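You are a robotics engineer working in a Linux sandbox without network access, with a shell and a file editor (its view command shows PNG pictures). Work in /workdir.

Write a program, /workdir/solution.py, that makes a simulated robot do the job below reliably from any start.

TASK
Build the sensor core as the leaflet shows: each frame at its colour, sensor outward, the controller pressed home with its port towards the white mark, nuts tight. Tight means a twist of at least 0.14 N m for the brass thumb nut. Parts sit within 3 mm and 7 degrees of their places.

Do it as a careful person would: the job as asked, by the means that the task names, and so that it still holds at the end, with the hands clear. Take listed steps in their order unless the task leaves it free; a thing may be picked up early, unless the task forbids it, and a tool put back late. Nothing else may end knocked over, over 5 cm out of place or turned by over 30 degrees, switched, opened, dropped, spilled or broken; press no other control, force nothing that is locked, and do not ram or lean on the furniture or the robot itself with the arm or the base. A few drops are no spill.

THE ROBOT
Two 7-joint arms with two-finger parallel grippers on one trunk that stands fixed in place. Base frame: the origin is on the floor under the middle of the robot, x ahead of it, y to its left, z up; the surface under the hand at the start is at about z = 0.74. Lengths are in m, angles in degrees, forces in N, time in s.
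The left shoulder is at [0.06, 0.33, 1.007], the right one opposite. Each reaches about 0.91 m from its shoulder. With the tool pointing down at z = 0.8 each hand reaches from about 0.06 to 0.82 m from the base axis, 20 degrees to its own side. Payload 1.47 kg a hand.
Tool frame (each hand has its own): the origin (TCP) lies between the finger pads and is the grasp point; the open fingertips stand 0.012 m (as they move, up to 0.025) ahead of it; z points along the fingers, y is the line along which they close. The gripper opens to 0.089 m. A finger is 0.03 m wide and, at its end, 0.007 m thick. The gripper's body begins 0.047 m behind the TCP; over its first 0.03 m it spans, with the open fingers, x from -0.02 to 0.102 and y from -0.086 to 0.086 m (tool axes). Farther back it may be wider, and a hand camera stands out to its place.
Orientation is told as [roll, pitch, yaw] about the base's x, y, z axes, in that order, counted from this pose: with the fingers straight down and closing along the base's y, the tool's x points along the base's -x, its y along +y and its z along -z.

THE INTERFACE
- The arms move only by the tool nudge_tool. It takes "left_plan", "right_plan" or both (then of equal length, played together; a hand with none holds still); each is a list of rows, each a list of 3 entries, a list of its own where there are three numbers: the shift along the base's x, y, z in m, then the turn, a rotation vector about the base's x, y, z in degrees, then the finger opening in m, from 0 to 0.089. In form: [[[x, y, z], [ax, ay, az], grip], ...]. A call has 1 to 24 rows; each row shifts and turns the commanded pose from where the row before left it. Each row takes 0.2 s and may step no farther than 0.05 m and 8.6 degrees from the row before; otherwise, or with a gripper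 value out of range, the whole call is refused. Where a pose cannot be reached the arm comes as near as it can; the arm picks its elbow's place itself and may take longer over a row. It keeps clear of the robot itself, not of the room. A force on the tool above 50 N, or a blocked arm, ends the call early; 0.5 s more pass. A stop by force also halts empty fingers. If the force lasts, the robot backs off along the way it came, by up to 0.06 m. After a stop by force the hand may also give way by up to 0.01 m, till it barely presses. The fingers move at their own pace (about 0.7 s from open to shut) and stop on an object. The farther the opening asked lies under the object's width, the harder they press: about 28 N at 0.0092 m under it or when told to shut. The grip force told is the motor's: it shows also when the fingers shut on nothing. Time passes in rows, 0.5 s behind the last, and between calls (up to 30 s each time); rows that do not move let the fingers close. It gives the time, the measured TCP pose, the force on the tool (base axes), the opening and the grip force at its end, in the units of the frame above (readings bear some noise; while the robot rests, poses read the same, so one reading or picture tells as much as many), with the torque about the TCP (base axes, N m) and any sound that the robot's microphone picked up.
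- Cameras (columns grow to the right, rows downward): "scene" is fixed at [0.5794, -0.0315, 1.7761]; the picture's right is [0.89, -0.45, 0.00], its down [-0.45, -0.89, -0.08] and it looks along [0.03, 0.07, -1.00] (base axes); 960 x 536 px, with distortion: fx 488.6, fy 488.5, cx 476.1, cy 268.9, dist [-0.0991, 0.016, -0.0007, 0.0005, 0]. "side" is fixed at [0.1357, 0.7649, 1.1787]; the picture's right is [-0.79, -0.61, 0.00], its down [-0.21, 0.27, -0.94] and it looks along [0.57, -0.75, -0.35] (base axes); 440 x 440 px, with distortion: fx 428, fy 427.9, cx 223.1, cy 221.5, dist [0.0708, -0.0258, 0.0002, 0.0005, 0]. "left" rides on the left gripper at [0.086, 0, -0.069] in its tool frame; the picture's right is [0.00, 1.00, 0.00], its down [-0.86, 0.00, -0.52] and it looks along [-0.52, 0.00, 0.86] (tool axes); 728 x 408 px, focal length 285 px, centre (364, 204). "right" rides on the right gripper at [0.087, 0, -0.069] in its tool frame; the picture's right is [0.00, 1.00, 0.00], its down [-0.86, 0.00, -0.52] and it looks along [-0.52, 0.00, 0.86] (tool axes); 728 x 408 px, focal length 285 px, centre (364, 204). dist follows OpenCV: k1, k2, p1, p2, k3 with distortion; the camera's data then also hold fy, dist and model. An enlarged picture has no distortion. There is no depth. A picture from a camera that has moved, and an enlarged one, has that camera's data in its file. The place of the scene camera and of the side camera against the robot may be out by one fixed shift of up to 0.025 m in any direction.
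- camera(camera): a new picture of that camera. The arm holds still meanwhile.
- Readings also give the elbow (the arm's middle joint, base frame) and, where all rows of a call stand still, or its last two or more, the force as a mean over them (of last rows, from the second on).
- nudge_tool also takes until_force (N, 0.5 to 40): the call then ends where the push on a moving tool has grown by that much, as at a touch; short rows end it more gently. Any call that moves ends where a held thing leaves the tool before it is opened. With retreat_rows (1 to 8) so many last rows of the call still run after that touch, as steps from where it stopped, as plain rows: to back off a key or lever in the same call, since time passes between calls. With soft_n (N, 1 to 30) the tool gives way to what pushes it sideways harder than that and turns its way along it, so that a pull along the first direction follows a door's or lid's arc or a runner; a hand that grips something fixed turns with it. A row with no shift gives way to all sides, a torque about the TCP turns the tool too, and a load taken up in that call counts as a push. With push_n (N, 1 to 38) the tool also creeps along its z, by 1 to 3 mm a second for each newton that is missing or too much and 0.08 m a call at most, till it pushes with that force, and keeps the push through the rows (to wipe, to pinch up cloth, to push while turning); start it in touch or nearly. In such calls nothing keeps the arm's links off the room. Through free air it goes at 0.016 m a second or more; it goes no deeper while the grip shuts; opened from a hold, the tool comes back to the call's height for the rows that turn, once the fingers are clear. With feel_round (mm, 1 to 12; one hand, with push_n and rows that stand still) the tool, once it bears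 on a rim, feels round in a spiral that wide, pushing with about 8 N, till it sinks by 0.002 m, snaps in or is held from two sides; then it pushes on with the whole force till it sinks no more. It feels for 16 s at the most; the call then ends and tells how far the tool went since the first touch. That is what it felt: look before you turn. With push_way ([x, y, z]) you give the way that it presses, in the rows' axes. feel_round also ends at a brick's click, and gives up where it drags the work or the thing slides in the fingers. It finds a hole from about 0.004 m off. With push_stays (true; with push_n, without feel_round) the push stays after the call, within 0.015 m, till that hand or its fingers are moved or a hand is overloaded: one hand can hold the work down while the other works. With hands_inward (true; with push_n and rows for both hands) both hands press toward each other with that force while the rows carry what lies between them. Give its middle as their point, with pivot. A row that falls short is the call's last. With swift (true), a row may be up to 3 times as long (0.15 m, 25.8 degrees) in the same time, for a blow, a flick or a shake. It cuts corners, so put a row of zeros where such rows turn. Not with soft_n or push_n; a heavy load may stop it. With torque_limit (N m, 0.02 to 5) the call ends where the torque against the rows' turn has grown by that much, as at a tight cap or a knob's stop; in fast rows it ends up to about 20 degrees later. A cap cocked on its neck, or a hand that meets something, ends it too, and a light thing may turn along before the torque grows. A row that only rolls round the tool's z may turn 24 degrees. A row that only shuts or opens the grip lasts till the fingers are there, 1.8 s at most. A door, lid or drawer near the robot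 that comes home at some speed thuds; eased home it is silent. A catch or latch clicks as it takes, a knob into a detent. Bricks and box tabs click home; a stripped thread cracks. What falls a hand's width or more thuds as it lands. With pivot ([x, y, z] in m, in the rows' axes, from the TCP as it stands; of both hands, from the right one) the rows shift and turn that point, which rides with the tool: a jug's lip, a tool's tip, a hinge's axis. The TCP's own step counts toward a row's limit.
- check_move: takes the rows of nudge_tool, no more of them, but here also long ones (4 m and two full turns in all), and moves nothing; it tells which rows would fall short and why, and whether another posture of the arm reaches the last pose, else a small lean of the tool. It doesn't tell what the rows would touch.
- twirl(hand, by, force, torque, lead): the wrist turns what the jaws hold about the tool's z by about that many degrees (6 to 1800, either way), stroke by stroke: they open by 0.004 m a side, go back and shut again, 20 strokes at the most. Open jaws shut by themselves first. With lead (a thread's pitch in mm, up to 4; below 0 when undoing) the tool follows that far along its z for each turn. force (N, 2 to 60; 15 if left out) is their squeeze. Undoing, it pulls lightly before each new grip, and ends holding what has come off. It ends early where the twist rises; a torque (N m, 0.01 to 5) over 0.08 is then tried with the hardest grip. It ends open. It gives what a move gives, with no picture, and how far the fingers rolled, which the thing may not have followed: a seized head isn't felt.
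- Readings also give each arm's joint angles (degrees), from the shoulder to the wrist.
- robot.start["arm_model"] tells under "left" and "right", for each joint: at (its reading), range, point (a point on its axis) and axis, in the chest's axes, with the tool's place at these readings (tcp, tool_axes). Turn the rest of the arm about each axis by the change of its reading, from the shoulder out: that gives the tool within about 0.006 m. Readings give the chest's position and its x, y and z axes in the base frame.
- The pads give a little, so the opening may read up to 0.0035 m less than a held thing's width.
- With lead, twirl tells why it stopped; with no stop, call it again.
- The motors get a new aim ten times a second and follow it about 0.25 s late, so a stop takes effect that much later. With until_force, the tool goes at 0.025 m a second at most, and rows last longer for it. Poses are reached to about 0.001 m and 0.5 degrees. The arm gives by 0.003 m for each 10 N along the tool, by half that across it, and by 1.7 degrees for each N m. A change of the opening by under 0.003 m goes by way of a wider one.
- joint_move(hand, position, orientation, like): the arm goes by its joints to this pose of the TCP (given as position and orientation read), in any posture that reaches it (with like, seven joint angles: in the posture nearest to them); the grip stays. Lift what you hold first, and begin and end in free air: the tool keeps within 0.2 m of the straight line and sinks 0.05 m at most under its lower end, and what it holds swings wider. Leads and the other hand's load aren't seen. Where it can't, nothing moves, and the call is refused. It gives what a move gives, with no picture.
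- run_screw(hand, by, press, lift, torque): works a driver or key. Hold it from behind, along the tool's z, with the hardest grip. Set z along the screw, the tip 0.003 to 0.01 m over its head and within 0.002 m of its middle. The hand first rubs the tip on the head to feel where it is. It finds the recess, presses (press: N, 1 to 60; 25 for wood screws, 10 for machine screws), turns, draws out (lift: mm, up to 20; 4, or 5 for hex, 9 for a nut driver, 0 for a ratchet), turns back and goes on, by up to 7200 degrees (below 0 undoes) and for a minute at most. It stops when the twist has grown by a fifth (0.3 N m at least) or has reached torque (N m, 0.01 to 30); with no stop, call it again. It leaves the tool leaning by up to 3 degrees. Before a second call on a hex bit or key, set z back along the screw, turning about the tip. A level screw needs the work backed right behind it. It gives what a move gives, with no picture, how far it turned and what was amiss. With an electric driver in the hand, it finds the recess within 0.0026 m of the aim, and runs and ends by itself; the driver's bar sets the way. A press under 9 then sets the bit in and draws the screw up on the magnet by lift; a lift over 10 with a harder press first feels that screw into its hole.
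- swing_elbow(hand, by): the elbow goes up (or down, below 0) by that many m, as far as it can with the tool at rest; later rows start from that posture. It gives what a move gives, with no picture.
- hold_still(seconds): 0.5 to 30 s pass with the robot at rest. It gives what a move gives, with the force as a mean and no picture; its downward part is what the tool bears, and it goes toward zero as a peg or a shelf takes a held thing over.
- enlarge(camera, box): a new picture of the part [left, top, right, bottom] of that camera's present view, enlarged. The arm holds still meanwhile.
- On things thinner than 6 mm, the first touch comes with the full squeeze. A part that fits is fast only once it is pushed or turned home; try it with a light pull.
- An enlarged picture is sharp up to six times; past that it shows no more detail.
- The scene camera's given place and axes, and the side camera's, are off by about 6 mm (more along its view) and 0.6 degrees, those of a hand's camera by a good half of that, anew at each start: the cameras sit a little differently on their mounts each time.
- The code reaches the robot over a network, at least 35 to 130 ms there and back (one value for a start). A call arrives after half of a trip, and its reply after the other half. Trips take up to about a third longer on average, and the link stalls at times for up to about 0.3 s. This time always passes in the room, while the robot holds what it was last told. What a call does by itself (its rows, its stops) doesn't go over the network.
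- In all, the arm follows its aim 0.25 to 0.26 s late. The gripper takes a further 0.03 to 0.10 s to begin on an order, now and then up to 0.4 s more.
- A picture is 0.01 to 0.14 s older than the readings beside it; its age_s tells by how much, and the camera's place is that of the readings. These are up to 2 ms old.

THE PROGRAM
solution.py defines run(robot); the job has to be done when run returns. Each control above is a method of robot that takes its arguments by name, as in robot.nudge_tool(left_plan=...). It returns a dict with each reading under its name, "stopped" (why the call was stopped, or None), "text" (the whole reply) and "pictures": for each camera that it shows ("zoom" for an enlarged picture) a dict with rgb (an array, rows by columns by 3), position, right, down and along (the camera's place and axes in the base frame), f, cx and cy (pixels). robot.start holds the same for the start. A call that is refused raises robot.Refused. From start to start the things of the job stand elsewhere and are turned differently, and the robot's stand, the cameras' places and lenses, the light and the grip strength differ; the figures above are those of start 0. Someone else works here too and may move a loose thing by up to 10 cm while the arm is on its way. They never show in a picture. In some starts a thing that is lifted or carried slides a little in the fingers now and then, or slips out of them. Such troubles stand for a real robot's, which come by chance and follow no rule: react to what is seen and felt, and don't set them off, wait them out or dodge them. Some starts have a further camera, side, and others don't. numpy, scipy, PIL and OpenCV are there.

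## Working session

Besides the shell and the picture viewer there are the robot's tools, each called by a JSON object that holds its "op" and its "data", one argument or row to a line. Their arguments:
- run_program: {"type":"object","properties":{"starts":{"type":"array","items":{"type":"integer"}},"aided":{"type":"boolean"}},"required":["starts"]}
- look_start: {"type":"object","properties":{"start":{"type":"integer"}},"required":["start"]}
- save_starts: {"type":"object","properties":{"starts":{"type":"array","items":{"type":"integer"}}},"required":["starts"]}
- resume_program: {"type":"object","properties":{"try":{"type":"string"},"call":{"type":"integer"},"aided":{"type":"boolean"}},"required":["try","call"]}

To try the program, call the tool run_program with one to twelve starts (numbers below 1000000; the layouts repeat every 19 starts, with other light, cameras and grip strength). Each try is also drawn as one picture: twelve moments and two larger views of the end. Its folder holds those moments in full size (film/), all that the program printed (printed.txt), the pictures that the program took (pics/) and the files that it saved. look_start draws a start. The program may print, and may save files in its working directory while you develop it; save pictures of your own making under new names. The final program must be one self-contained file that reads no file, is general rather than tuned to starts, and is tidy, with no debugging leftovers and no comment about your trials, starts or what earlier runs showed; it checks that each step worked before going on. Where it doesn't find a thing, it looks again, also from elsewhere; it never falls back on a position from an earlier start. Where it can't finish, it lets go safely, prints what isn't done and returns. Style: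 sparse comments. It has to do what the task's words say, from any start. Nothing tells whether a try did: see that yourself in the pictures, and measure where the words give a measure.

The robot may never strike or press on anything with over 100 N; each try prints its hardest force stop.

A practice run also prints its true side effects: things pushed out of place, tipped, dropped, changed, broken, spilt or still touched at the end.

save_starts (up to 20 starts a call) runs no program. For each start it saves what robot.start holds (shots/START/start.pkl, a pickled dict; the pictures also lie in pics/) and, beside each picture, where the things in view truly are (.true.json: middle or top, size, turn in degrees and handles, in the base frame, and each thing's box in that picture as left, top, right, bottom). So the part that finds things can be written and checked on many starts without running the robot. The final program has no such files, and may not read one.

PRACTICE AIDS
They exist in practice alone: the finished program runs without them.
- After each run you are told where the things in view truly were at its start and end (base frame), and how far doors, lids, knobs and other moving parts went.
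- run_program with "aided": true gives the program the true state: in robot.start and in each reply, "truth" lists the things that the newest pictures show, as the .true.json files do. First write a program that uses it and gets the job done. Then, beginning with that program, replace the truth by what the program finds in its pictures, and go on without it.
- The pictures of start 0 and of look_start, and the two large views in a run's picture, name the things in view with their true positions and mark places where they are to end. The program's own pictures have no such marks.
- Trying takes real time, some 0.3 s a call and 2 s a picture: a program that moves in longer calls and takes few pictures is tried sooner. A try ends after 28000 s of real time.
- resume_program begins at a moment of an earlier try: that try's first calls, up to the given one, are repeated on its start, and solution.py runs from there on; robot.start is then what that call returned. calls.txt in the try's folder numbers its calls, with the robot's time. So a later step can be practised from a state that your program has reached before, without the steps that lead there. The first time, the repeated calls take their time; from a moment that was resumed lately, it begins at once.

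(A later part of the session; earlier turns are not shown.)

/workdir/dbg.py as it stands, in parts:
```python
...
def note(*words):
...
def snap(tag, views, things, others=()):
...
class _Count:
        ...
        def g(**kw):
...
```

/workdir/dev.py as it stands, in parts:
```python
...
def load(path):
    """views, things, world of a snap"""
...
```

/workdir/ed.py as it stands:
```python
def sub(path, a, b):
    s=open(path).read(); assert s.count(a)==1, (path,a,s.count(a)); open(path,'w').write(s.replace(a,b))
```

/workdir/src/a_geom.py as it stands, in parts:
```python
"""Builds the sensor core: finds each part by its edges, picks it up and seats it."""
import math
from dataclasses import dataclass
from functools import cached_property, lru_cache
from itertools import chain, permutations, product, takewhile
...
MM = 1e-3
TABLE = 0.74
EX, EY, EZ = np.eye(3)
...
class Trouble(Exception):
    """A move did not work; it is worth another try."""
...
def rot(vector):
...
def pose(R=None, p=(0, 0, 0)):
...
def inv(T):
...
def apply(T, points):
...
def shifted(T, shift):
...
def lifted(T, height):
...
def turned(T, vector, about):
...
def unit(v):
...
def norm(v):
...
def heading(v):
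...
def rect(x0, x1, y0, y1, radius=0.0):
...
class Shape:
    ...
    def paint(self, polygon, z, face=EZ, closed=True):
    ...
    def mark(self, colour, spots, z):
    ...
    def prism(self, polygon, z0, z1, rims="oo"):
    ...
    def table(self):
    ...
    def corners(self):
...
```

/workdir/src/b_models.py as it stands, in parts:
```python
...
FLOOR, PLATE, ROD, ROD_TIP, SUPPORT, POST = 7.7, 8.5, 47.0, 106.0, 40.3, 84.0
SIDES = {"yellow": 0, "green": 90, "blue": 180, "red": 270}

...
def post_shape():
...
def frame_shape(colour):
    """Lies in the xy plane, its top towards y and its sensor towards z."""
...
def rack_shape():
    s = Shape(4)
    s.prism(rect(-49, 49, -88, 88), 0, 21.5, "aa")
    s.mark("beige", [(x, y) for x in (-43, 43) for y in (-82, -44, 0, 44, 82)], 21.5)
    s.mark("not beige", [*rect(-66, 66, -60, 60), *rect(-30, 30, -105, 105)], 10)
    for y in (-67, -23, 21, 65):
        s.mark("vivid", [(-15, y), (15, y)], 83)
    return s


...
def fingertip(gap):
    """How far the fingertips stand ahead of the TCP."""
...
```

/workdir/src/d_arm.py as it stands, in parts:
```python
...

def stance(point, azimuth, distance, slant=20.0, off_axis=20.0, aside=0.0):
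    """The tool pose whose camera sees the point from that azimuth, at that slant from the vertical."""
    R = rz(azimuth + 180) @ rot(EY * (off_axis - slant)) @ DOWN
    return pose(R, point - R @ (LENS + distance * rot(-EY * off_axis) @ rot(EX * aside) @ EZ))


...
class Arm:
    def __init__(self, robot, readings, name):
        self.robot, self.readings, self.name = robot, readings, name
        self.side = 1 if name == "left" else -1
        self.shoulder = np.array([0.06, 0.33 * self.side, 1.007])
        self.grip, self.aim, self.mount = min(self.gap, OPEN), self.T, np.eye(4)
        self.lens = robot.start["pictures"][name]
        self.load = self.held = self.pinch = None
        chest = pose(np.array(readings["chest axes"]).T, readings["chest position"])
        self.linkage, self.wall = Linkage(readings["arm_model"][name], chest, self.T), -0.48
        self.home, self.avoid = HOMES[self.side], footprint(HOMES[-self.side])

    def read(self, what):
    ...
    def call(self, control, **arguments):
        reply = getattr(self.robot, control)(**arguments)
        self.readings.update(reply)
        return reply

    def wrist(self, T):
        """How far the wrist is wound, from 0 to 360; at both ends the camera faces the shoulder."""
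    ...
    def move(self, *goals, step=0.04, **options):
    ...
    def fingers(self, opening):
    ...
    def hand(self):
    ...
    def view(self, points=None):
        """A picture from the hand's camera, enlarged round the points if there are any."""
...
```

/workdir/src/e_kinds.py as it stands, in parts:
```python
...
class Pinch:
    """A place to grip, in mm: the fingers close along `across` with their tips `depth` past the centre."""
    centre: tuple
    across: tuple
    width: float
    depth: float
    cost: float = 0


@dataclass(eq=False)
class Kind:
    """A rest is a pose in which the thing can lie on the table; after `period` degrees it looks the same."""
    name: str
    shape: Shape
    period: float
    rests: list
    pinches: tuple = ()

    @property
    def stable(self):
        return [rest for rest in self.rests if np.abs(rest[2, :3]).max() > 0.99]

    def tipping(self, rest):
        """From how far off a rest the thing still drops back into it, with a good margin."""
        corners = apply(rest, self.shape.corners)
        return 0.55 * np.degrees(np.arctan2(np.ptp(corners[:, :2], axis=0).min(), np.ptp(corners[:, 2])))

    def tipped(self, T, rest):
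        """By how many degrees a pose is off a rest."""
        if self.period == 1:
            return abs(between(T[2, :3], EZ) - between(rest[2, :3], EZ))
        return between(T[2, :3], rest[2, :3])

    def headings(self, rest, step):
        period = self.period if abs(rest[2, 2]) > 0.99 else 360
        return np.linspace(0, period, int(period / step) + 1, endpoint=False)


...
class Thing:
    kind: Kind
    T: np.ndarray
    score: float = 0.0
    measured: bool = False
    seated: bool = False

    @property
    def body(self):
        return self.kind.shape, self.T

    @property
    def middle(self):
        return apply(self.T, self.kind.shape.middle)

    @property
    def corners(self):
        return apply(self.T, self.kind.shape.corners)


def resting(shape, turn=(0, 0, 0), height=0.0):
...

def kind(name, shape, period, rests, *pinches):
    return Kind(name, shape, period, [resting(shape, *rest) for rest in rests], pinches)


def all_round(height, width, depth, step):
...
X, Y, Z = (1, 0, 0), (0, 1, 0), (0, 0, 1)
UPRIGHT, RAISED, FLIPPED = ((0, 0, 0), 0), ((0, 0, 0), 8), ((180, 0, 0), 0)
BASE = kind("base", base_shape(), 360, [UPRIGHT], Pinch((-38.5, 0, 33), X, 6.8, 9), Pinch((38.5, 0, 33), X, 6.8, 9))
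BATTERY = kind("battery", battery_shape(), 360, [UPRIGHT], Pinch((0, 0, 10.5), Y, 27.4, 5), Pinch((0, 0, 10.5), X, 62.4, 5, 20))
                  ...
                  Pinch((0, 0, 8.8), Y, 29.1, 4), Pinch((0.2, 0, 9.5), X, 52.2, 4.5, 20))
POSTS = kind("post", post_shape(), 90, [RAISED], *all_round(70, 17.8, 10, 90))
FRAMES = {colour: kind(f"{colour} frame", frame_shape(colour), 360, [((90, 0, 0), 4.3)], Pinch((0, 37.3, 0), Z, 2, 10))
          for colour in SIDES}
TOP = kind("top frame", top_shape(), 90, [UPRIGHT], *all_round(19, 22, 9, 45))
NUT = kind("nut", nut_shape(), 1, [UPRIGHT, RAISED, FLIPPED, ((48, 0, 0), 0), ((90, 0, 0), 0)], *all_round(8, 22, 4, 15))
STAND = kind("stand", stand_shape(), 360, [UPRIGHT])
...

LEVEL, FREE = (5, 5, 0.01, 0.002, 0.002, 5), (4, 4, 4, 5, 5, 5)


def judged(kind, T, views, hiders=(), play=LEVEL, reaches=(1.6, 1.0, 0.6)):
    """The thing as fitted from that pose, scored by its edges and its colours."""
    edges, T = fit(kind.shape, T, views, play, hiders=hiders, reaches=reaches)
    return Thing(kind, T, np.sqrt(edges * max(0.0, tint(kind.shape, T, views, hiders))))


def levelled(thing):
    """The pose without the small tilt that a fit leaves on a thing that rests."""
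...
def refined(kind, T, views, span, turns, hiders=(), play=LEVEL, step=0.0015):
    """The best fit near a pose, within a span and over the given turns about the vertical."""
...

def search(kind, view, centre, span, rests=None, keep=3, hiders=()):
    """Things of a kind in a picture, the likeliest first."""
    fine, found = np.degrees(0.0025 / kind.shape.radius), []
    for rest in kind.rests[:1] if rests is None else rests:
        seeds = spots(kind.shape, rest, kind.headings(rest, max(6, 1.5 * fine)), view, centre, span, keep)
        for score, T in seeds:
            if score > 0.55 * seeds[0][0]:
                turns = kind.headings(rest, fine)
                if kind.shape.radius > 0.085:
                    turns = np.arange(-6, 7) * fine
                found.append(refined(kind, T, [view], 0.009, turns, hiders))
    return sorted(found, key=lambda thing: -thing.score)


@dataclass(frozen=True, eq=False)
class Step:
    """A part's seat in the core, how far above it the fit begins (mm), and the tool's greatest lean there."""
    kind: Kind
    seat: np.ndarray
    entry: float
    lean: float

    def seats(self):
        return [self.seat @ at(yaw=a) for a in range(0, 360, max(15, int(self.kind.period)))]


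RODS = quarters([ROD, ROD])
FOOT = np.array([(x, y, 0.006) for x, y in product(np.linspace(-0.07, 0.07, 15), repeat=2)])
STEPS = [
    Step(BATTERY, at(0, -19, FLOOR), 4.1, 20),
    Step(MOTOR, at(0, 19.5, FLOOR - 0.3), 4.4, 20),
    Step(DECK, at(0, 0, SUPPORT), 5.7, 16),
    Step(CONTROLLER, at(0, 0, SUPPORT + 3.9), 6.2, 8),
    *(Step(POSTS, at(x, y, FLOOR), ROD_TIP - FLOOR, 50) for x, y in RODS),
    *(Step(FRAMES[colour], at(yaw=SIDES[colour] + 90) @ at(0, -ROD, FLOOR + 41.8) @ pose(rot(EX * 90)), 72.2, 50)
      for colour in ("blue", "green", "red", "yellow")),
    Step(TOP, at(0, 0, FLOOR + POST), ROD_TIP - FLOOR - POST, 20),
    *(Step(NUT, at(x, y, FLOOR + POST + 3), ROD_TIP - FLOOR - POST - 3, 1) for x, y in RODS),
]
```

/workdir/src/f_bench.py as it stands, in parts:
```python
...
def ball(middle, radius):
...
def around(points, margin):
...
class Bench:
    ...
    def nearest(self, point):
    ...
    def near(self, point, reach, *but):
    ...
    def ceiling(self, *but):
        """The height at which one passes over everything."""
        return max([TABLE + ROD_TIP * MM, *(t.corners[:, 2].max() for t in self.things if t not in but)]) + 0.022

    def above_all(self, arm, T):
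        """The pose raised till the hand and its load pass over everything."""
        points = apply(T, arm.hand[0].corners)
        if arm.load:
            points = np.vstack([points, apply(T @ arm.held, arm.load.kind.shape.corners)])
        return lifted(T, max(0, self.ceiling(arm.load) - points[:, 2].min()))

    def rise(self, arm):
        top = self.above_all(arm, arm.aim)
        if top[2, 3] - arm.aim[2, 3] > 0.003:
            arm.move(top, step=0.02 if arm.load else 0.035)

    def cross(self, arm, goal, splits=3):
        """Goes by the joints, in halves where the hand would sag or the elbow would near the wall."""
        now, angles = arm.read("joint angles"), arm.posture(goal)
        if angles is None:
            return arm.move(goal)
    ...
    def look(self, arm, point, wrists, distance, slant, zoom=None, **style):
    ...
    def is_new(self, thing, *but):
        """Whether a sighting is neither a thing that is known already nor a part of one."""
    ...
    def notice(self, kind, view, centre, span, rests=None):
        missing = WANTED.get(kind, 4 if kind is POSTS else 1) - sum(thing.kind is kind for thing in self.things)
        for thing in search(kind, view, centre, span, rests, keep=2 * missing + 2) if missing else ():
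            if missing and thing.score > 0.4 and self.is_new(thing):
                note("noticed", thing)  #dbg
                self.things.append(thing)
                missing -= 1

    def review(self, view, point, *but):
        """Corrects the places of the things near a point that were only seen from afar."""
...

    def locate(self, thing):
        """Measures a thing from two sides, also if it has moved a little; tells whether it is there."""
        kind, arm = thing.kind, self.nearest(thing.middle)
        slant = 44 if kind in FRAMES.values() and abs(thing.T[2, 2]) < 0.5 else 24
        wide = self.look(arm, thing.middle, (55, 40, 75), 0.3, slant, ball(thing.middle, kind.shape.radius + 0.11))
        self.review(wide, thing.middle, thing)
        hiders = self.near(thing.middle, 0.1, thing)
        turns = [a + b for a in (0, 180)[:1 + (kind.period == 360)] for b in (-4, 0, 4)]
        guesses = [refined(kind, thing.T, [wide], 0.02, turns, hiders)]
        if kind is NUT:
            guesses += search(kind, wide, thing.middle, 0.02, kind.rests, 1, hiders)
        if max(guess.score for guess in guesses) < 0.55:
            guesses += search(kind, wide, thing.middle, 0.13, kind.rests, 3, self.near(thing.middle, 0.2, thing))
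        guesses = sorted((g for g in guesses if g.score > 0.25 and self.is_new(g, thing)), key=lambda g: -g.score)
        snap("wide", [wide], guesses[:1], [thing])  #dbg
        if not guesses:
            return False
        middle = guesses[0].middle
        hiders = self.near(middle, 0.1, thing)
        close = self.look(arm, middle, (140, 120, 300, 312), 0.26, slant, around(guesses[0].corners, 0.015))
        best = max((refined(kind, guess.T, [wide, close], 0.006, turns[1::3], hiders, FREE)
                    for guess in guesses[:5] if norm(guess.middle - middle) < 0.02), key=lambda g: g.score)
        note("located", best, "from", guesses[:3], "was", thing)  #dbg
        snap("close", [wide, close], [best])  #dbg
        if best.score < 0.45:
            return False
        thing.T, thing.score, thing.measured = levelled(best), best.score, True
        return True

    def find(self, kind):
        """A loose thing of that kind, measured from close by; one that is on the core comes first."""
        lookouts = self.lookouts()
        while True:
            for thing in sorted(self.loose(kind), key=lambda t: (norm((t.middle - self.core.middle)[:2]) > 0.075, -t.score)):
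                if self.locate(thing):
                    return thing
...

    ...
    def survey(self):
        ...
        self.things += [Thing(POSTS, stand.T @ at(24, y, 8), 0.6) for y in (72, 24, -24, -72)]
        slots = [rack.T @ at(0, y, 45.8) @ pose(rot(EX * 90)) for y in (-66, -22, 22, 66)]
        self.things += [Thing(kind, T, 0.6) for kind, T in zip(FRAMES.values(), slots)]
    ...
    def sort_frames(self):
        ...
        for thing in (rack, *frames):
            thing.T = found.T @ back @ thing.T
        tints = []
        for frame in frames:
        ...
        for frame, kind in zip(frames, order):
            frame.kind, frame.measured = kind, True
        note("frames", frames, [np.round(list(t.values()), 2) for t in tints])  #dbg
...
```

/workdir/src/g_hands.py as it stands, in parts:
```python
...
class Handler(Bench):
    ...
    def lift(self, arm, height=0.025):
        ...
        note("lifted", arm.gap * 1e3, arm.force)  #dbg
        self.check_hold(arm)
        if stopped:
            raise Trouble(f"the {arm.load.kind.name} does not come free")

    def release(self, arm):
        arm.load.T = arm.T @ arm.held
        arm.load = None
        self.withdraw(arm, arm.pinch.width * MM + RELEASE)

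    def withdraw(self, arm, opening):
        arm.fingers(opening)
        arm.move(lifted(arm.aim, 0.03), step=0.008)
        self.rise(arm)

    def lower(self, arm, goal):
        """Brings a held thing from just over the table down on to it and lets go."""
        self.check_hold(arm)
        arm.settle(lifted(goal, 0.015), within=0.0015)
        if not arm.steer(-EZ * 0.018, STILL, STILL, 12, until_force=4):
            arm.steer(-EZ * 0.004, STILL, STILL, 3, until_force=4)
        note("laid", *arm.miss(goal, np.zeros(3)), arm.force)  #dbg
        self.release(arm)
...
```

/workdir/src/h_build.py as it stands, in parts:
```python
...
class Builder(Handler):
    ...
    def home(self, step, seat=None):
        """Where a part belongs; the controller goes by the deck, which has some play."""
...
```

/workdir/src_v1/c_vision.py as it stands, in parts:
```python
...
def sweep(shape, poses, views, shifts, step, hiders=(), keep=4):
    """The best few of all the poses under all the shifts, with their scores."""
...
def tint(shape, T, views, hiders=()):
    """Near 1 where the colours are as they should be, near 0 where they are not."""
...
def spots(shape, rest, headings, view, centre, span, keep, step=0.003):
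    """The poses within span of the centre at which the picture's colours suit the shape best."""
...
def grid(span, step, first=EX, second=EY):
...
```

```bash
cd /workdir && grep -E "peck|plug|press|SOUND|TROUBLE" runs/018_start8/log.txt | awk '$1<620' | cut -c1-110 | head -42; cat fake.py | head -70
```

```text
180 #132 TROUBLE the battery does not go in
232 #187 TROUBLE the battery does not go in
496 #356   peck -2.1 [0.58 -0.60] [0.25 0.03 0.12] [0.00 0.00 0.00]
496 #357   peck -1.1 [0.58 -0.40] [0.25 0.03 0.12] [-0.40 -0.60 -1.00]
497 #358   peck -0.4 [0.08 0.50] [0.25 0.03 0.12] [-0.30 -1.4 -1.3]
498 #359   peck -0 [0.08 0.50] [0.25 0.03 0.12] [0.10 0.00 0.80]
499 #360   peck 0.6 [-0.02 -0.13] [0.11 0.02 0.02] [0.70 0.70 2.2]
500 #361   peck 0.7 [-0.02 -0.20] [0.25 0.03 0.12] [1.7 0.00 -0.90]
501 #362   peck 0.7 [-0.01 -0.16] [0.17 0.24 0.02] [2.3 1.3 1.3]
502 #363   peck 0.8 [0.01 -0.16] [0.17 0.10 0.12] [-0.20 0.60 2.6]
502 #363   plug 0.8 [0.01 -0.16] [0.17 0.10 0.12] [-0.20 0.60 2.6] [0.02 -0.02 0.00]
502 #364   plug 1.2 [0.32 -0.54] [0.32 0.10 0.12] [-1.00 1.1 6.8] [-0.01 -0.01 0.00]
503 #365   plug 1.2 [0.75 -0.72] [0.10 0.16 -0.28] [-1.7 2.4 8.9] [-0.07 -0.03 0.02]
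504 #366   plug 1.3 [1.0 -1.2] [0.38 0.32 -0.18] [-0.20 0.70 9.6] [-0.10 -0.09 0.02]
505 #367   plug 1.5 [1.1 -1.4] [0.17 0.10 -0.08] [-3.1 2.0 14.8] [-0.12 -0.10 -0.01]
506 #368   plug 1.6 [1.6 -1.7] [0.38 0.32 -0.08] [-2.3 1.00 16.8] [-0.19 -0.10 -0.01]
520 #380   press [0.04 -0.83 7.3] [0.00 0.00 0.00]
521 #381   press [0.57 -0.55 4.7] [-1.1 0.30 1.4]
522 #382   press [1.2 -1.3 4.5] [0.20 1.4 5.1]
524 #383   press [1.7 -1.7 3.9] [-2.8 1.9 11.9]
525 #384   press [2.6 -2.5 3.7] [-3.8 2.1 18.1]
526 #385   press [3.2 -3.1 3.5] [-3.8 4.0 22.2]
527 #386   press [3.9 -3.5 3.4] [-5.1 4.6 26.9]
547 #400 TROUBLE the controller is not in its place
595 #428   peck -1.8 [0.15 -0.42] [0.16 0.07 0.12] [0.00 0.00 0.00]
596 #429   peck -1.5 [0.15 -0.34] [0.02 0.07 0.12] [1.2 1.8 0.90]
597 #430   peck -1.5 [0.15 -0.44] [0.02 0.07 0.12] [1.5 1.2 0.10]
598 #431   peck -0.5 [-0.01 0.02] [0.09 0.14 0.12] [1.6 0.00 0.40]
598 #432   peck -0.2 [-0.15 0.28] [0.16 0.07 0.12] [0.70 0.00 1.6]
599 #433   peck 0.4 [-0.25 0.38] [0.16 0.07 0.12] [-0.60 -0.70 2.4]
600 #434   peck 0.4 [-0.35 0.26] [0.02 0.07 0.12] [0.80 2.0 -0.20]
601 #435   peck 0.4 [-0.25 0.28] [0.16 0.07 0.12] [-0.10 -0.40 1.8]
602 #436   peck 0.5 [-0.19 0.32] [0.09 -0.00 0.02] [-2.4 -0.10 3.3]
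602 #436   plug 0.5 [-0.19 0.32] [0.09 -0.00 0.02] [-2.4 -0.10 3.3] [0.02 0.03 -0.01]
602 #437   plug 0.7 [-0.25 0.26] [0.02 0.07 0.12] [-0.60 -0.30 4.8] [0.00 0.03 0.01]
603 #438   plug 1.4 [-0.15 0.36] [0.02 0.07 0.02] [-1.7 -1.3 7.2] [-0.01 -0.01 0.06]
604 #439   plug 2.1 [-0.35 0.26] [0.02 0.07 0.02] [-2.6 -2.3 9.0] [-0.05 0.01 0.00]
605 #440   plug 3.2 [0.05 0.56] [0.02 0.07 0.02] [-4.2 -3.2 12.8] [-0.07 0.09 -0.01]
605 #441 SOUND heard: snap [stopped text time chest position chest axes heard pictures]
606 #441   plug 5.7 [0.45 0.66] [0.02 0.07 0.02] [-3.2 -3.0 11.3] [-0.05 0.07 -0.03]
607 #442   plug 5.8 [0.46 0.77] [-0.19 0.28 0.11] [0.50 -2.3 12.6] [-0.04 0.06 0.06]
608 #443   plug 5.8 [0.45 0.74] [-0.33 0.28 0.01] [-1.7 -1.2 13.3] [-0.01 0.06 0.04]
import sys,dev
from dev import *
from dev import _f
G=dev.__dict__
LOG=[]
G['note']=lambda *w: LOG.append(' '.join(map(_f,w)))
G['keep']=lambda *a,**k: None
K={k.name:k for k in [BASE,BATTERY,MOTOR,DECK,CONTROLLER,POSTS,TOP,NUT,STAND,RACK,*FRAMES.values()]}
class Fake:
    class Refused(Exception): pass
    def __init__(s,n):
        s.start=pickle.load(open(f'shots/{n}/start.pkl','rb'));s.t=0;s.calls=0;s.minroom=1;s.j7=0;s.sag=0;s.swings=0;s.near=9
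    def put(s,a,T,q):
        r=a.readings;r[a.name+'_position']=T[:3,3];r[a.name+'_orientation']=Rotation.from_matrix(T[:3,:3]@DOWN).as_euler('xyz',degrees=True);r[a.name+'_joint angles']=q
        r[a.name+'_ft_force']=[0,0,0]
    def check(s,a,q):
        if a.side<0 and s.swings>6: s.minroom=min(s.minroom,a.elbow_room(q))
        s.j7=max(s.j7,abs(q[6]))
    def joint_move(s,hand,position,orientation,like):
        a=s.b.arms[hand=='right'];q0=a.read('joint angles');q=np.array(like);s.calls+=1;s.swings+=1
        T=pose(Rotation.from_euler('xyz',orientation,degrees=True).as_matrix()@DOWN,position)
        s.t+=.8+max(np.abs(q-q0).max()/50,norm(T[:3,3]-a.T[:3,3])/.25)
        o=s.b.other(a)
        for x in np.linspace(q0,q,12):
            s.check(a,x);P=a.linkage.forward(x)[0];s.sag=max(s.sag,s.b.above_all(a,P)[2,3]-P[2,3])
            s.near=min(s.near,np.linalg.norm(footprint(P)[:,None]-footprint(o.T),axis=-1).min())
        s.put(a,T,q);return dict(stopped=None)
    def nudge_tool(s,left_plan=None,right_plan=None,until_force=None):
        a=s.b.arms[left_plan is None];T=a.aim;q=a.read('joint angles');s.calls+=1;s.t+=.6
        for sh,tu,g in left_plan or right_plan:
            T=pose(rot(tu)@T[:3,:3],T[:3,3]+sh);s.t+=max(.2,norm(sh)/.025 if until_force else 0)
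            for _ in range(3):
                P,pts,ax=a.linkage.forward(q);e=np.r_[T[:3,3]-P[:3,3],np.radians(rotvec(T[:3,:3]@P[:3,:3].T))]
                J=np.c_[np.cross(ax,P[:3,3]-pts),ax].T;q=q+np.degrees(J.T@np.linalg.solve(J@J.T+1e-5*np.eye(6),e))
            s.check(a,q)
        a.readings[a.name+'_finger_gap']=g if g>0 else s.width
        s.put(a,T,q);return dict(stopped=None)
    def twirl(s,**k): s.t+=160;return dict(stopped='torque asked for')
Arm.view=lambda s,p=None:(setattr(s.robot,'t',s.robot.t+.7),View(s.lens,np.eye(4)))[1]
G['fit']=lambda shape,T,*a,**k:(.9,T)
G['refined']=lambda kind,T,*a,**k:Thing(kind,T,.8)
G['search']=lambda *a,**k:[]
G['sweep']=lambda shape,poses,*a,**k:[(1,poses[len(poses)//2])]
G['tint']=lambda *a,**k:.8
G['agreement']=lambda *a,**k:.8
G['calibrate']=lambda shape,T,v:(np.eye(4),T)
G['judged']=lambda kind,T,*a,**k:Thing(kind,T,.8)
class B(Builder):
    def survey(s):
        for a in s.arms: s.park(a)
        s.things=[Thing(K[n],T,.8,True) for n,T in s.world];s.core=s.loose(BASE)[0];s.core.seated=True
    def sort_frames(s):
        m=np.mean([t.middle for t in s.things if t.kind in FRAMES.values()],0)
        for w in ((45,60),(110,90,300)): s.look(s.nearest(m),m,w,.34,36)
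    def pick(s,thing,grasp):
        s.robot.width=grasp.pinch.width*MM;super().pick(thing,grasp)
        T=grasp.arm.T;s.picks.append(f"{thing.kind.name[:3]}:{grasp.arm.name[0]}"+(f"{grasp.cost:.0f}" if grasp.cost else ''))
    def lower(s,arm,goal):
        t=arm.load;super().lower(arm,goal);s.picks[-1]+='*'
        rest=min(t.kind.stable,key=lambda r:t.kind.tipped(t.T,r));up=t.T[:3,:3]@rest[2,:3];s.picks[-1]+=f"({lean_of(goal):.0f},{t.kind.tipped(t.T,rest):.0f})"
        if t.kind is NUT and abs(rest[2,2])<.1: up=unit(EZ-t.T[:3,2]*t.T[2,2])
        t.T=turned(t.T,unit(np.cross(up,EZ))*between(up,EZ),t.middle);t.T=lifted(t.T,TABLE-t.corners[:,2].min())
    def insert(s,arm,step,seat):
        arm.move(s.home(step,seat)@inv(arm.held),step=.005);s.robot.t+=12
        if step.kind is NUT: return s.tighten(arm,step)
        s.release(arm)
    def press(s,arm,home): s.robot.t+=20
def simulate(n,world=None,steps=None):
    r=Fake(n);b=B(r);r.b=b;b.world=world or W[n];b.picks=[];LOG.clear();t0=time.time()
    try:
```

```bash
cd /workdir && for s in 0 1 2 4 6 7 9 12 14 15 16; do echo "$s: $(grep -E "  plug|snap \[" runs/018_start$s/log.txt | sed -E 's/.*heard: snap.*/SNAP/; s/.*plug ([-0-9.]+) \[([^]]*)\] \[[^]]*\] \[[^ ]* [^ ]* ([^]]*)\].*/\1@\3(\2)/' | tr '\n' ' ' | cut -c1-230)"; done; grep -E "press|off " runs/018_start1/log.txt | awk '$1>430 && $1<480' | cut -c1-100
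```

```text
0: -0.1@3.2(0.32 -0.15) 0.5@5.9(0.62 0.00) 1@8.2(0.72 0.00) 2.2@10.9(0.68 -0.25) 2.4@11.7(0.77 -0.20) 4.2@10.9(0.82 -0.20) SNAP 5.4@13.4(0.78 -0.10) 5.5@16.4(0.71 -0.05) 
1: 0.3@4.1(0.17 -0.26) 0.7@4.6(0.20 -0.25) 1@8.1(0.41 -0.70) 1.1@12.3(0.44 -0.66) 1.2@13.3(0.54 -0.76) 1.4@15.5(0.51 -0.69) SNAP 
2: 0@3.9(0.40 0.24) 0.3@7.4(0.48 0.09) 1.4@8.8(0.67 -0.58) 2.6@10.3(0.57 -0.68) SNAP 4.4@9.2(0.67 -0.78) 5.4@11.6(0.98 -0.91) 5.6@13.0(1.0 -0.87) 5.7@18.0(0.97 -0.88) 
4: -0.3@3.2(0.08 0.36) 0.3@3.5(0.10 0.52) 0.8@6.6(0.20 0.52) 1.2@9.4(0.25 0.57) 1.6@11.8(0.11 0.70) 3.3@12.8(0.03 0.35) 3.8@14.8(0.03 0.35) SNAP 6.1@13.0(-0.02 0.38) 6.4@15.2(-0.01 0.50) 
6: 0.5@3.6(-0.15 -0.23) 0.8@4.2(-0.19 -0.24) 1.5@7.1(-0.20 -0.06) 1.6@7.8(-0.15 -0.05) 2.4@9.4(-0.15 0.35) 2.9@11.8(-0.05 0.35) SNAP 5.9@12.0(0.34 0.40) 6.1@13.9(0.29 0.40) 6.2@19.5(0.39 0.50) 
7: 0.3@3.3(-0.17 -0.36) 0.7@5.4(-0.17 -0.70) 1.3@6.5(-0.12 -0.66) 2.3@8.2(-0.02 -0.45) 2.6@10.3(-0.02 -0.35) 3.4@13.7(-0.02 0.04) SNAP 5.9@12.5(0.49 0.30) 6@13.8(0.54 0.25) 6.2@15.0(0.60 0.30) 6.3@20.3(0.55 0.35) 
9: -0.1@2.8(-0.19 -0.18) 0.3@5.5(-0.03 -0.09) 1.1@6.6(0.37 -0.09) 1.8@8.4(0.37 0.09) 2.8@10.2(0.64 0.13) 3.2@12.1(0.73 0.15) SNAP 5.2@9.1(0.75 0.11) 6.4@13.0(0.87 0.25) 6.5@14.3(0.98 0.26) 6.7@17.9(1.1 0.30) 
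12: -0.6@2.6(-0.04 0.04) 0.4@3.3(0.06 -0.26) 1@7.4(-0.04 -0.26) 1.9@7.7(-0.10 -0.42) 2.3@9.2(-0.20 -0.52) SNAP 4.9@9.6(-0.10 -0.92) 5.6@10.9(0.09 -0.79) 6@13.5(0.16 -0.75) 6.1@16.9(0.04 -0.69) 
14: 0.2@3.5(0.29 -0.34) 0.5@5.9(0.53 -0.10) 0.9@5.8(0.60 -0.09) 1.8@9.5(0.70 0.01) 2.1@10.7(0.77 0.09) 2.8@13.9(0.63 0.12) SNAP 5.3@11.1(0.63 0.14) 5.5@14.7(0.60 0.20) 5.7@17.6(0.73 0.24) 
15: 0.4@3.8(0.04 -0.22) 0.6@5.8(0.14 -0.37) 1.6@8.6(0.19 -0.27) 2.5@10.1(0.09 -0.37) SNAP 4.6@9.1(0.40 -0.87) 5.6@11.1(0.10 -0.97) 5.8@12.6(0.11 -0.91) 6.1@18.1(0.10 -0.98) 
16: -0.9@2.8(-0.32 -0.15) 0.5@5.4(0.01 -0.12) 0.7@5.5(0.06 -0.15) 1.6@8.3(-0.08 -0.08) 2.1@11.1(0.12 -0.08) SNAP 4@10.3(0.46 0.25) 5.3@11.8(0.36 0.45) 5.5@15.3(0.40 0.49) 
445 #322   off [0.24 -0.08 3.2] 0.345 -0.00813
452 #327   press [-0.47 -0.46 7.2] [0.00 0.00 0.00]
453 #328   press [-0.37 -0.26 3.4] [-1.00 0.10 -0.10]
454 #329   press [-0.24 -0.59 2.5] [-0.40 0.60 2.2]
455 #330   press [-0.27 -0.56 2.3] [-3.4 2.3 6.3]
456 #331   press [-0.30 -0.61 2.1] [-3.3 2.7 10.5]
457 #332   press [-0.47 -1.2 1.0] [-5.2 3.2 11.7]
458 #333   press [-0.13 -0.56 -0.86] [-3.5 2.3 13.9]
459 #334   press [-0.13 -0.66 -1.2] [-6.3 5.3 20.0]
460 #335   press [-0.19 -0.72 -1.4] [-7.0 4.2 21.3]
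461 #336   press [0.06 -0.60 -2.1] [-7.5 5.7 25.2]
466 #343   off [-0.23 0.28 -0.59] 2.62 -0.0133
```

```bash
cd /workdir && cp -r src src_018 && cat > e19.py <<'E'
from ed import sub
A,B,C,D,E_,F,G,H=[f'src/{n}.py' for n in ('a_geom','b_models','c_vision','d_arm','e_kinds','f_bench','g_hands','h_build')]
sub(A,'import math\n','import math\nimport re\n')
# models
sub(B,'''    s.prism(rect(-49, 49, -88, 88), 0, 21.5, "aa")
    s.mark("beige", [(x, y) for x in (-43, 43) for y in (-82, -44, 0, 44, 82)], 21.5)
''','''    s.prism(rect(-50, 50, -88, 88), 0, 22, "aa")
    s.mark("beige", [(x, y) for x in (-43, 43) for y in (-82, -44, 0, 44, 82)], 22)
''')
sub(B,'''    for y in (-67, -23, 21, 65):
        s.mark("vivid", [(-15, y), (15, y)], 83)
''','''    for y in SLOTS:
        s.paint(rect(-42.3, 42.3, y - 1.3, y + 1.3), 22)
        s.mark("vivid", [(-15, y - 1), (15, y - 1)], 83)
''')
sub(B,'SIDES = {','SLOTS = (-66, -22, 22, 66)\nSIDES = {')
# arm
sub(D,'''        self.load = self.held = self.pinch = None
''','''        self.load = self.held = self.pinch = None
        self.heard = ""
''')
sub(D,'''        self.readings.update(reply)
        return reply
''','''        self.readings.update(reply)
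        self.heard += str(reply.get("heard", ""))
        return reply
''')
sub(D,'''def stance(point''','''def way_out(T):
    """The steepest way up that runs between the fingers."""
    return unit(EZ - T[:3, 1] * T[2, 1])


def stance(point''')
sub(D,'''    @property
    def holds(self):''','''    @property
    def parked(self):
        return norm(self.T[:3, 3] - self.home[:3, 3]) < 0.02

    @property
    def holds(self):''')
# kinds
sub(E_,'''    """A place to grip, in mm: the fingers close along `across` with their tips `depth` past the centre."""
    centre: tuple
    across: tuple
    width: float
    depth: float
    cost: float = 0
''','''    """A place to grip, in mm: the fingers close along `across` with their tips `depth` past the centre.

    With no depth, the place is so thin that the tips have to feel for what it lies on.
    """
    centre: tuple
    across: tuple
    width: float
    depth: float
    cost: float = 0
    slope: float = 0.15

    @property
    def opening(self):
        return (self.width + (14 if self.depth else 9)) * MM

    def held(self, y, z, share=1.0, aside=0.0):
        """The thing's pose in the tool frame, from the tool's y and z in the thing's frame."""
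        x = np.cross(y, z)
        tips = (np.array(self.centre) + z * (self.depth * share or -0.8) + x * aside) * MM
        return inv(pose(np.c_[x, y, z], tips - z * fingertip(self.width * MM)))
''')
sub(E_,'''    """A rest is a pose in which the thing can lie on the table; after `period` degrees it looks the same."""
    name: str
    shape: Shape
    period: float
    rests: list
    pinches: tuple = ()
''','''    """A rest is a pose in which the thing can lie on the table.

    It is the same after `period` degrees about its z, and after the half turn `swap` if it has one.
    """
    name: str
    shape: Shape
    period: float
    rests: list
    pinches: tuple = ()
    swap: tuple = None

    def spun(self, T, turn):
        return turned(T, T[:3, :3] @ turn, apply(T, self.shape.middle * (0, 0, self.period != 360)))
''')
sub(E_,'''    seated: bool = False

    @property
    def body(self):''','''    seated: bool = False
    edges: float = 0.0

    @property
    def body(self):''')
sub(E_,'''def kind(name, shape, period, rests, *pinches):
    return Kind(name, shape, period, [resting(shape, *rest) for rest in rests], pinches)
''','''def kind(name, shape, period, rests, *pinches, swap=None):
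    return Kind(name, shape, period, [resting(shape, *rest) for rest in rests], pinches, swap)
''')
sub(E_,'''UPRIGHT, RAISED, FLIPPED = ((0, 0, 0), 0), ((0, 0, 0), 8), ((180, 0, 0), 0)
''','''UPRIGHT, RAISED, TOPPLED, FLIPPED = ((0, 0, 0), 0), ((0, 0, 0), 8), ((90, 0, 0), 0), ((180, 0, 0), 0)
FALLEN = [((tilt, 0, 0), height) for tilt in range(0, 76, 15) for height in (0, 22)]
''')
sub(E_,'''POSTS = kind("post", post_shape(), 90, [RAISED], *all_round(70, 17.8, 10, 90))
FRAMES = {colour: kind(f"{colour} frame", frame_shape(colour), 360, [((90, 0, 0), 4.3)], Pinch((0, 37.3, 0), Z, 2, 10))
          for colour in SIDES}
''','''POSTS = kind("post", post_shape(), 90, [RAISED, UPRIGHT, TOPPLED], *all_round(70, 17.8, 10, 90), swap=(180, 0, 0))
TOP_BAR = Pinch((0, 37.3, 0), Z, 2, 10, slope=0.72)
BARS = [Pinch((37.35, 0, 0), X, 8.3, 0), Pinch((-37.35, 0, 0), X, 8.3, 0), Pinch((0, -37.35, 0), Y, 8.3, 0)]
FRAMES = {colour: kind(f"{colour} frame", frame_shape(colour), 360, [((90, 0, 0), 4.3), *FALLEN, FLIPPED],
                       TOP_BAR, *BARS, swap=(0, 0, 180)) for colour in SIDES}
''')
sub(E_,'''[UPRIGHT, RAISED, FLIPPED, ((48, 0, 0), 0), ((90, 0, 0), 0)], *all_round(8, 22, 4, 15))''',
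 '''[UPRIGHT, RAISED, FLIPPED, ((180, 0, 0), 8), ((48, 0, 0), 0), ((132, 0, 0), 0), TOPPLED],
           *all_round(8, 22, 4, 15))''')
sub(E_,'''LEVEL, FREE = (5, 5, 0.01, 0.002, 0.002, 5), (4, 4, 4, 5, 5, 5)
''','''LEVEL, FREE, LOOSE = (5, 5, 0.01, 0.002, 0.002, 5), (4, 4, 4, 5, 5, 5), (8, 8, 8, 15, 15, 15)
''')
sub(E_,'''np.sqrt(edges * max(0.0, tint(kind.shape, T, views, hiders))))
''','''np.sqrt(edges * max(0.0, tint(kind.shape, T, views, hiders))), edges=edges)


def merit(thing):
    return thing.score * thing.edges
''')
s=open(E_).read();a=s.index('def search(');b=s.index('@dataclass(frozen=True, eq=False)\nclass Step')
s=s[:a]+'''def search(kind, view, centre, span, rests=None, keep=3, hiders=()):
    """Things of a kind in a picture, the likeliest first."""
    fine, found = np.degrees(0.0025 / kind.shape.radius), []
    seeds = [(score, T, rest) for rest in (kind.rests[:1] if rests is None else rests)
             for score, T in spots(kind.shape, rest, kind.headings(rest, max(6, 1.5 * fine)), view, centre, span, keep)]
    seeds.sort(key=lambda seed: -seed[0])
    for score, T, rest in seeds[:keep + 8]:
        if score > 0.55 * seeds[0][0]:
            turns = kind.headings(rest, fine)
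            if kind.shape.radius > 0.085 or kind.swap and len(turns) > 100:
                turns = np.arange(-6, 7) * fine
            found.append(refined(kind, T, [view], 0.009, turns, hiders))
    return sorted(found, key=lambda thing: -thing.score)


def resolved(guess, views, hiders):
    """The thing as several pictures show it, from a guess out of the first; also how well that bears out."""
    kind, ray = guess.kind, unit(guess.middle - views[0].eye)
    level = refined(kind, guess.T, views, 0.006, [0], hiders)
    free = judged(kind, level.T, views, hiders, FREE)
    if free.edges < 0.5:
        poses = [shifted(guess.T, ray * depth) for depth in np.arange(-0.05, 0.03, 0.004)]
        for _, T in sweep(kind.shape, poses, views, grid(0.004, 0.002), 0.002, hiders, 2):
            free = max(free, judged(kind, T, views, hiders, LOOSE, (5, 4, 2.5, 1.6, 1, 0.6)), key=merit)
    return merit(level) + merit(free), free


def oriented(thing, views, hiders):
    """The thing the way round that the pictures show, where it looks much the same another way round."""
    kind = thing.kind
    if kind.period < 360:
        return thing
    if kind not in FRAMES.values():
        return max(thing, refined(kind, kind.spun(thing.T, EZ * 180), views, 0.003, [0], hiders, FREE), key=merit)
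    turns = (0, 90) if abs(thing.T[2, 2]) > 0.3 else (0,)
    poses = [faced(kind, kind.spun(thing.T, EZ * turn), views, hiders, 0) for turn in turns]
    return max((judged(kind, T, views, hiders, FREE) for T in poses), key=lambda option: option.edges)


def faced(kind, T, views, hiders, doubt):
    """A frame's pose with the sensor on the side where the pictures show it, if they leave no doubt."""
    views = [view for view in views if abs(unit(view.eye - T[:3, 3]) @ T[:3, 2]) > 0.22]
    other = kind.spun(T, EY * 180)
    return other if tint(kind.shape, other, views, hiders) > tint(kind.shape, T, views, hiders) + doubt else T


'''+s[b:]
s=s.replace('ROD_TIP - FLOOR, 50) for x','ROD_TIP - FLOOR, 25) for x').replace('FLOOR + 41.8) @ pose(rot(EX * 90)), 72.2, 50)','FLOOR + 42.2) @ pose(rot(EX * 90)), 71.8, 50)')
open(E_,'w').write(s)
# bench
sub(F,'''        """The height at which one passes over everything."""
''','''        """The height at which one passes over everything that is not in a hand."""
        but = (*but, *(arm.load for arm in self.arms))
''')
sub(F,'self.ceiling(arm.load) - points','self.ceiling() - points')
sub(F,'''            arm.move(top, step=0.02 if arm.load else 0.035)
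''','''            arm.move(top, step=0.02 if arm.load else 0.035)
            self.check_hold(arm)
''')
sub(F,'''            if arm.load:
                self.check_hold(arm)
            raise Trouble(f"the {arm.name} hand did not get there")

    def check_hold(self, arm):
        if not arm.holds:
            arm.load.T, arm.load.measured = arm.T @ arm.held, False
            raise Trouble(f"the {arm.load.kind.name} slipped out of the fingers")
        arm.load.T = arm.T @ arm.held

    def park(self, arm):
        if norm(arm.T[:3, 3] - arm.home[:3, 3]) > 0.02:
''','''            self.check_hold(arm)
            raise Trouble(f"the {arm.name} hand did not get there")

    def check_hold(self, arm):
        """Keeps track of the held thing; one that has gone is looked for under the last stretch of its way."""
        thing = arm.load
        if thing and arm.holds:
            thing.T = arm.T @ arm.held
        elif thing:
            thing.T = shifted(thing.T, (arm.T @ arm.held - thing.T)[:3, 3] / 2)
            thing.measured, thing.score, arm.load = False, 1.0, None
            if not self.on_core(thing):
                thing.T = lifted(thing.T, TABLE - thing.corners[:, 2].min())
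            raise Trouble(f"the {thing.kind.name} slipped out of the fingers")

    def on_core(self, thing):
        return self.core is not None and np.abs(apply(inv(self.core.T), thing.middle)[:2]).max() < 0.06

    def park(self, arm):
        if not arm.parked:
''')
sub(F,'''            if missing and thing.score > 0.4 and self.is_new(thing):''','''            if missing and thing.score > 0.4 and self.is_new(thing) and not self.on_core(thing):''')
s=open(F).read();a=s.index('    def locate(self');b=s.index('    def find(self')
s=s[:a]+'''    def aspects(self, arm, thing):
        """Windings of the wrist for two looks at a thing, and their slant; a frame is never seen edge-on."""
        if thing.kind not in FRAMES.values() or abs(thing.T[2, 2]) > 0.7:
            return (55, 40, 75), (140, 120, 300, 312), 24
        first = 30 + (arm.side * (heading(thing.T[:3, 2]) + 45 - heading(arm.shoulder - thing.middle)) - 30) % 90
        return (first, first + 12, first - 12), (first + 90, first + 75, (first + 270) % 360, first + 180), 44

    def guesses(self, thing, view):
        """Where a picture shows that the thing may be: where it was, under that, or somewhere near."""
        kind, point = thing.kind, thing.middle
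        hiders = self.near(point, 0.2, thing)
        turns = [a + b for a in (0, 180)[:1 + (kind.period == 360)] for b in (-4, 0, 4)]
        falls = np.arange(0, thing.corners[:, 2].min() - TABLE, 0.02) if self.on_core(thing) else []
        known = [refined(kind, lifted(thing.T, -fall), [view], 0.02, turns, hiders) for fall in (0, *falls[1:])]
        found = search(kind, view, point, 0.02, kind.rests, 1, hiders) if kind is NUT else []
        if max(guess.score for guess in known + found) < (0.55 if thing.score < 1 else 0.75):
            found += search(kind, view, point, 0.13, kind.rests, 3, hiders)
        guesses = known + [guess for guess in found if not self.on_core(guess)]
        return sorted((g for g in guesses if g.score > 0.25 and self.is_new(g, thing)), key=lambda g: -g.score)

    def locate(self, thing):
        """Measures a thing from two sides, also if it has moved or fallen; tells whether it is there."""
        arm = self.nearest(thing.middle)
        wrists, _, slant = self.aspects(arm, thing)
        wide = self.look(arm, thing.middle, wrists, 0.3, slant, ball(thing.middle, thing.kind.shape.radius + 0.11))
        self.review(wide, thing.middle, thing)
        guesses = self.guesses(thing, wide)
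        snap("wide", [wide], guesses[:1], [thing])  #dbg
        if not guesses:
            return False
        middle, (_, wrists, slant) = guesses[0].middle, self.aspects(arm, guesses[0])
        close = self.look(arm, middle, wrists, 0.26, slant, around(guesses[0].corners, 0.02))
        views, hiders = [wide, close], self.near(middle, 0.1, thing)
        _, best = max((resolved(guess, views, hiders) for guess in guesses[:8] if norm(guess.middle - middle) < 0.03),
                      key=lambda option: option[0])
        best = oriented(best, views, hiders)
        note("located", best, "from", guesses[:3], "was", thing)  #dbg
        snap("close", views, [best])  #dbg
        if best.score < 0.45:
            return False
        thing.T, thing.score, thing.measured = levelled(best), best.score, True
        return True

'''+s[b:]
open(F,'w').write(s)
sub(F,'key=lambda t: (norm((t.middle - self.core.middle)[:2]) > 0.075, -t.score))','key=lambda t: (not self.on_core(t), -t.score))')
sub(F,'for y in (-66, -22, 22, 66)]','for y in SLOTS]')
sub(F,'''            thing.T = found.T @ back @ thing.T
''','''            thing.T, thing.measured = found.T @ back @ thing.T, True
''')
sub(F,'frame.kind, frame.measured = kind, True','frame.kind = kind')
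E
python3 e19.py && grep -n "SPARE" src/*.py | cut -c1-120
```

```text
src/c_vision.py:218:        cv2.warpAffine(p["rgb"], warp, size, whole, borderMode=cv2.BORDER_TRANSPARENT)
src/g_hands.py:4:SPARE, RELEASE = 14 * MM, 8 * MM
src/g_hands.py:55:        points = hand_points(thing.T @ inv(grasp.held), grasp.pinch.width * MM + SPARE)
src/g_hands.py:116:        arm.fingers(pinch.width * MM + SPARE)
src/g_hands.py:189:                if arm.works(T, 0.14) and self.clearance(hand_points(T, arm.gap + SPARE), thing) > 0.
```

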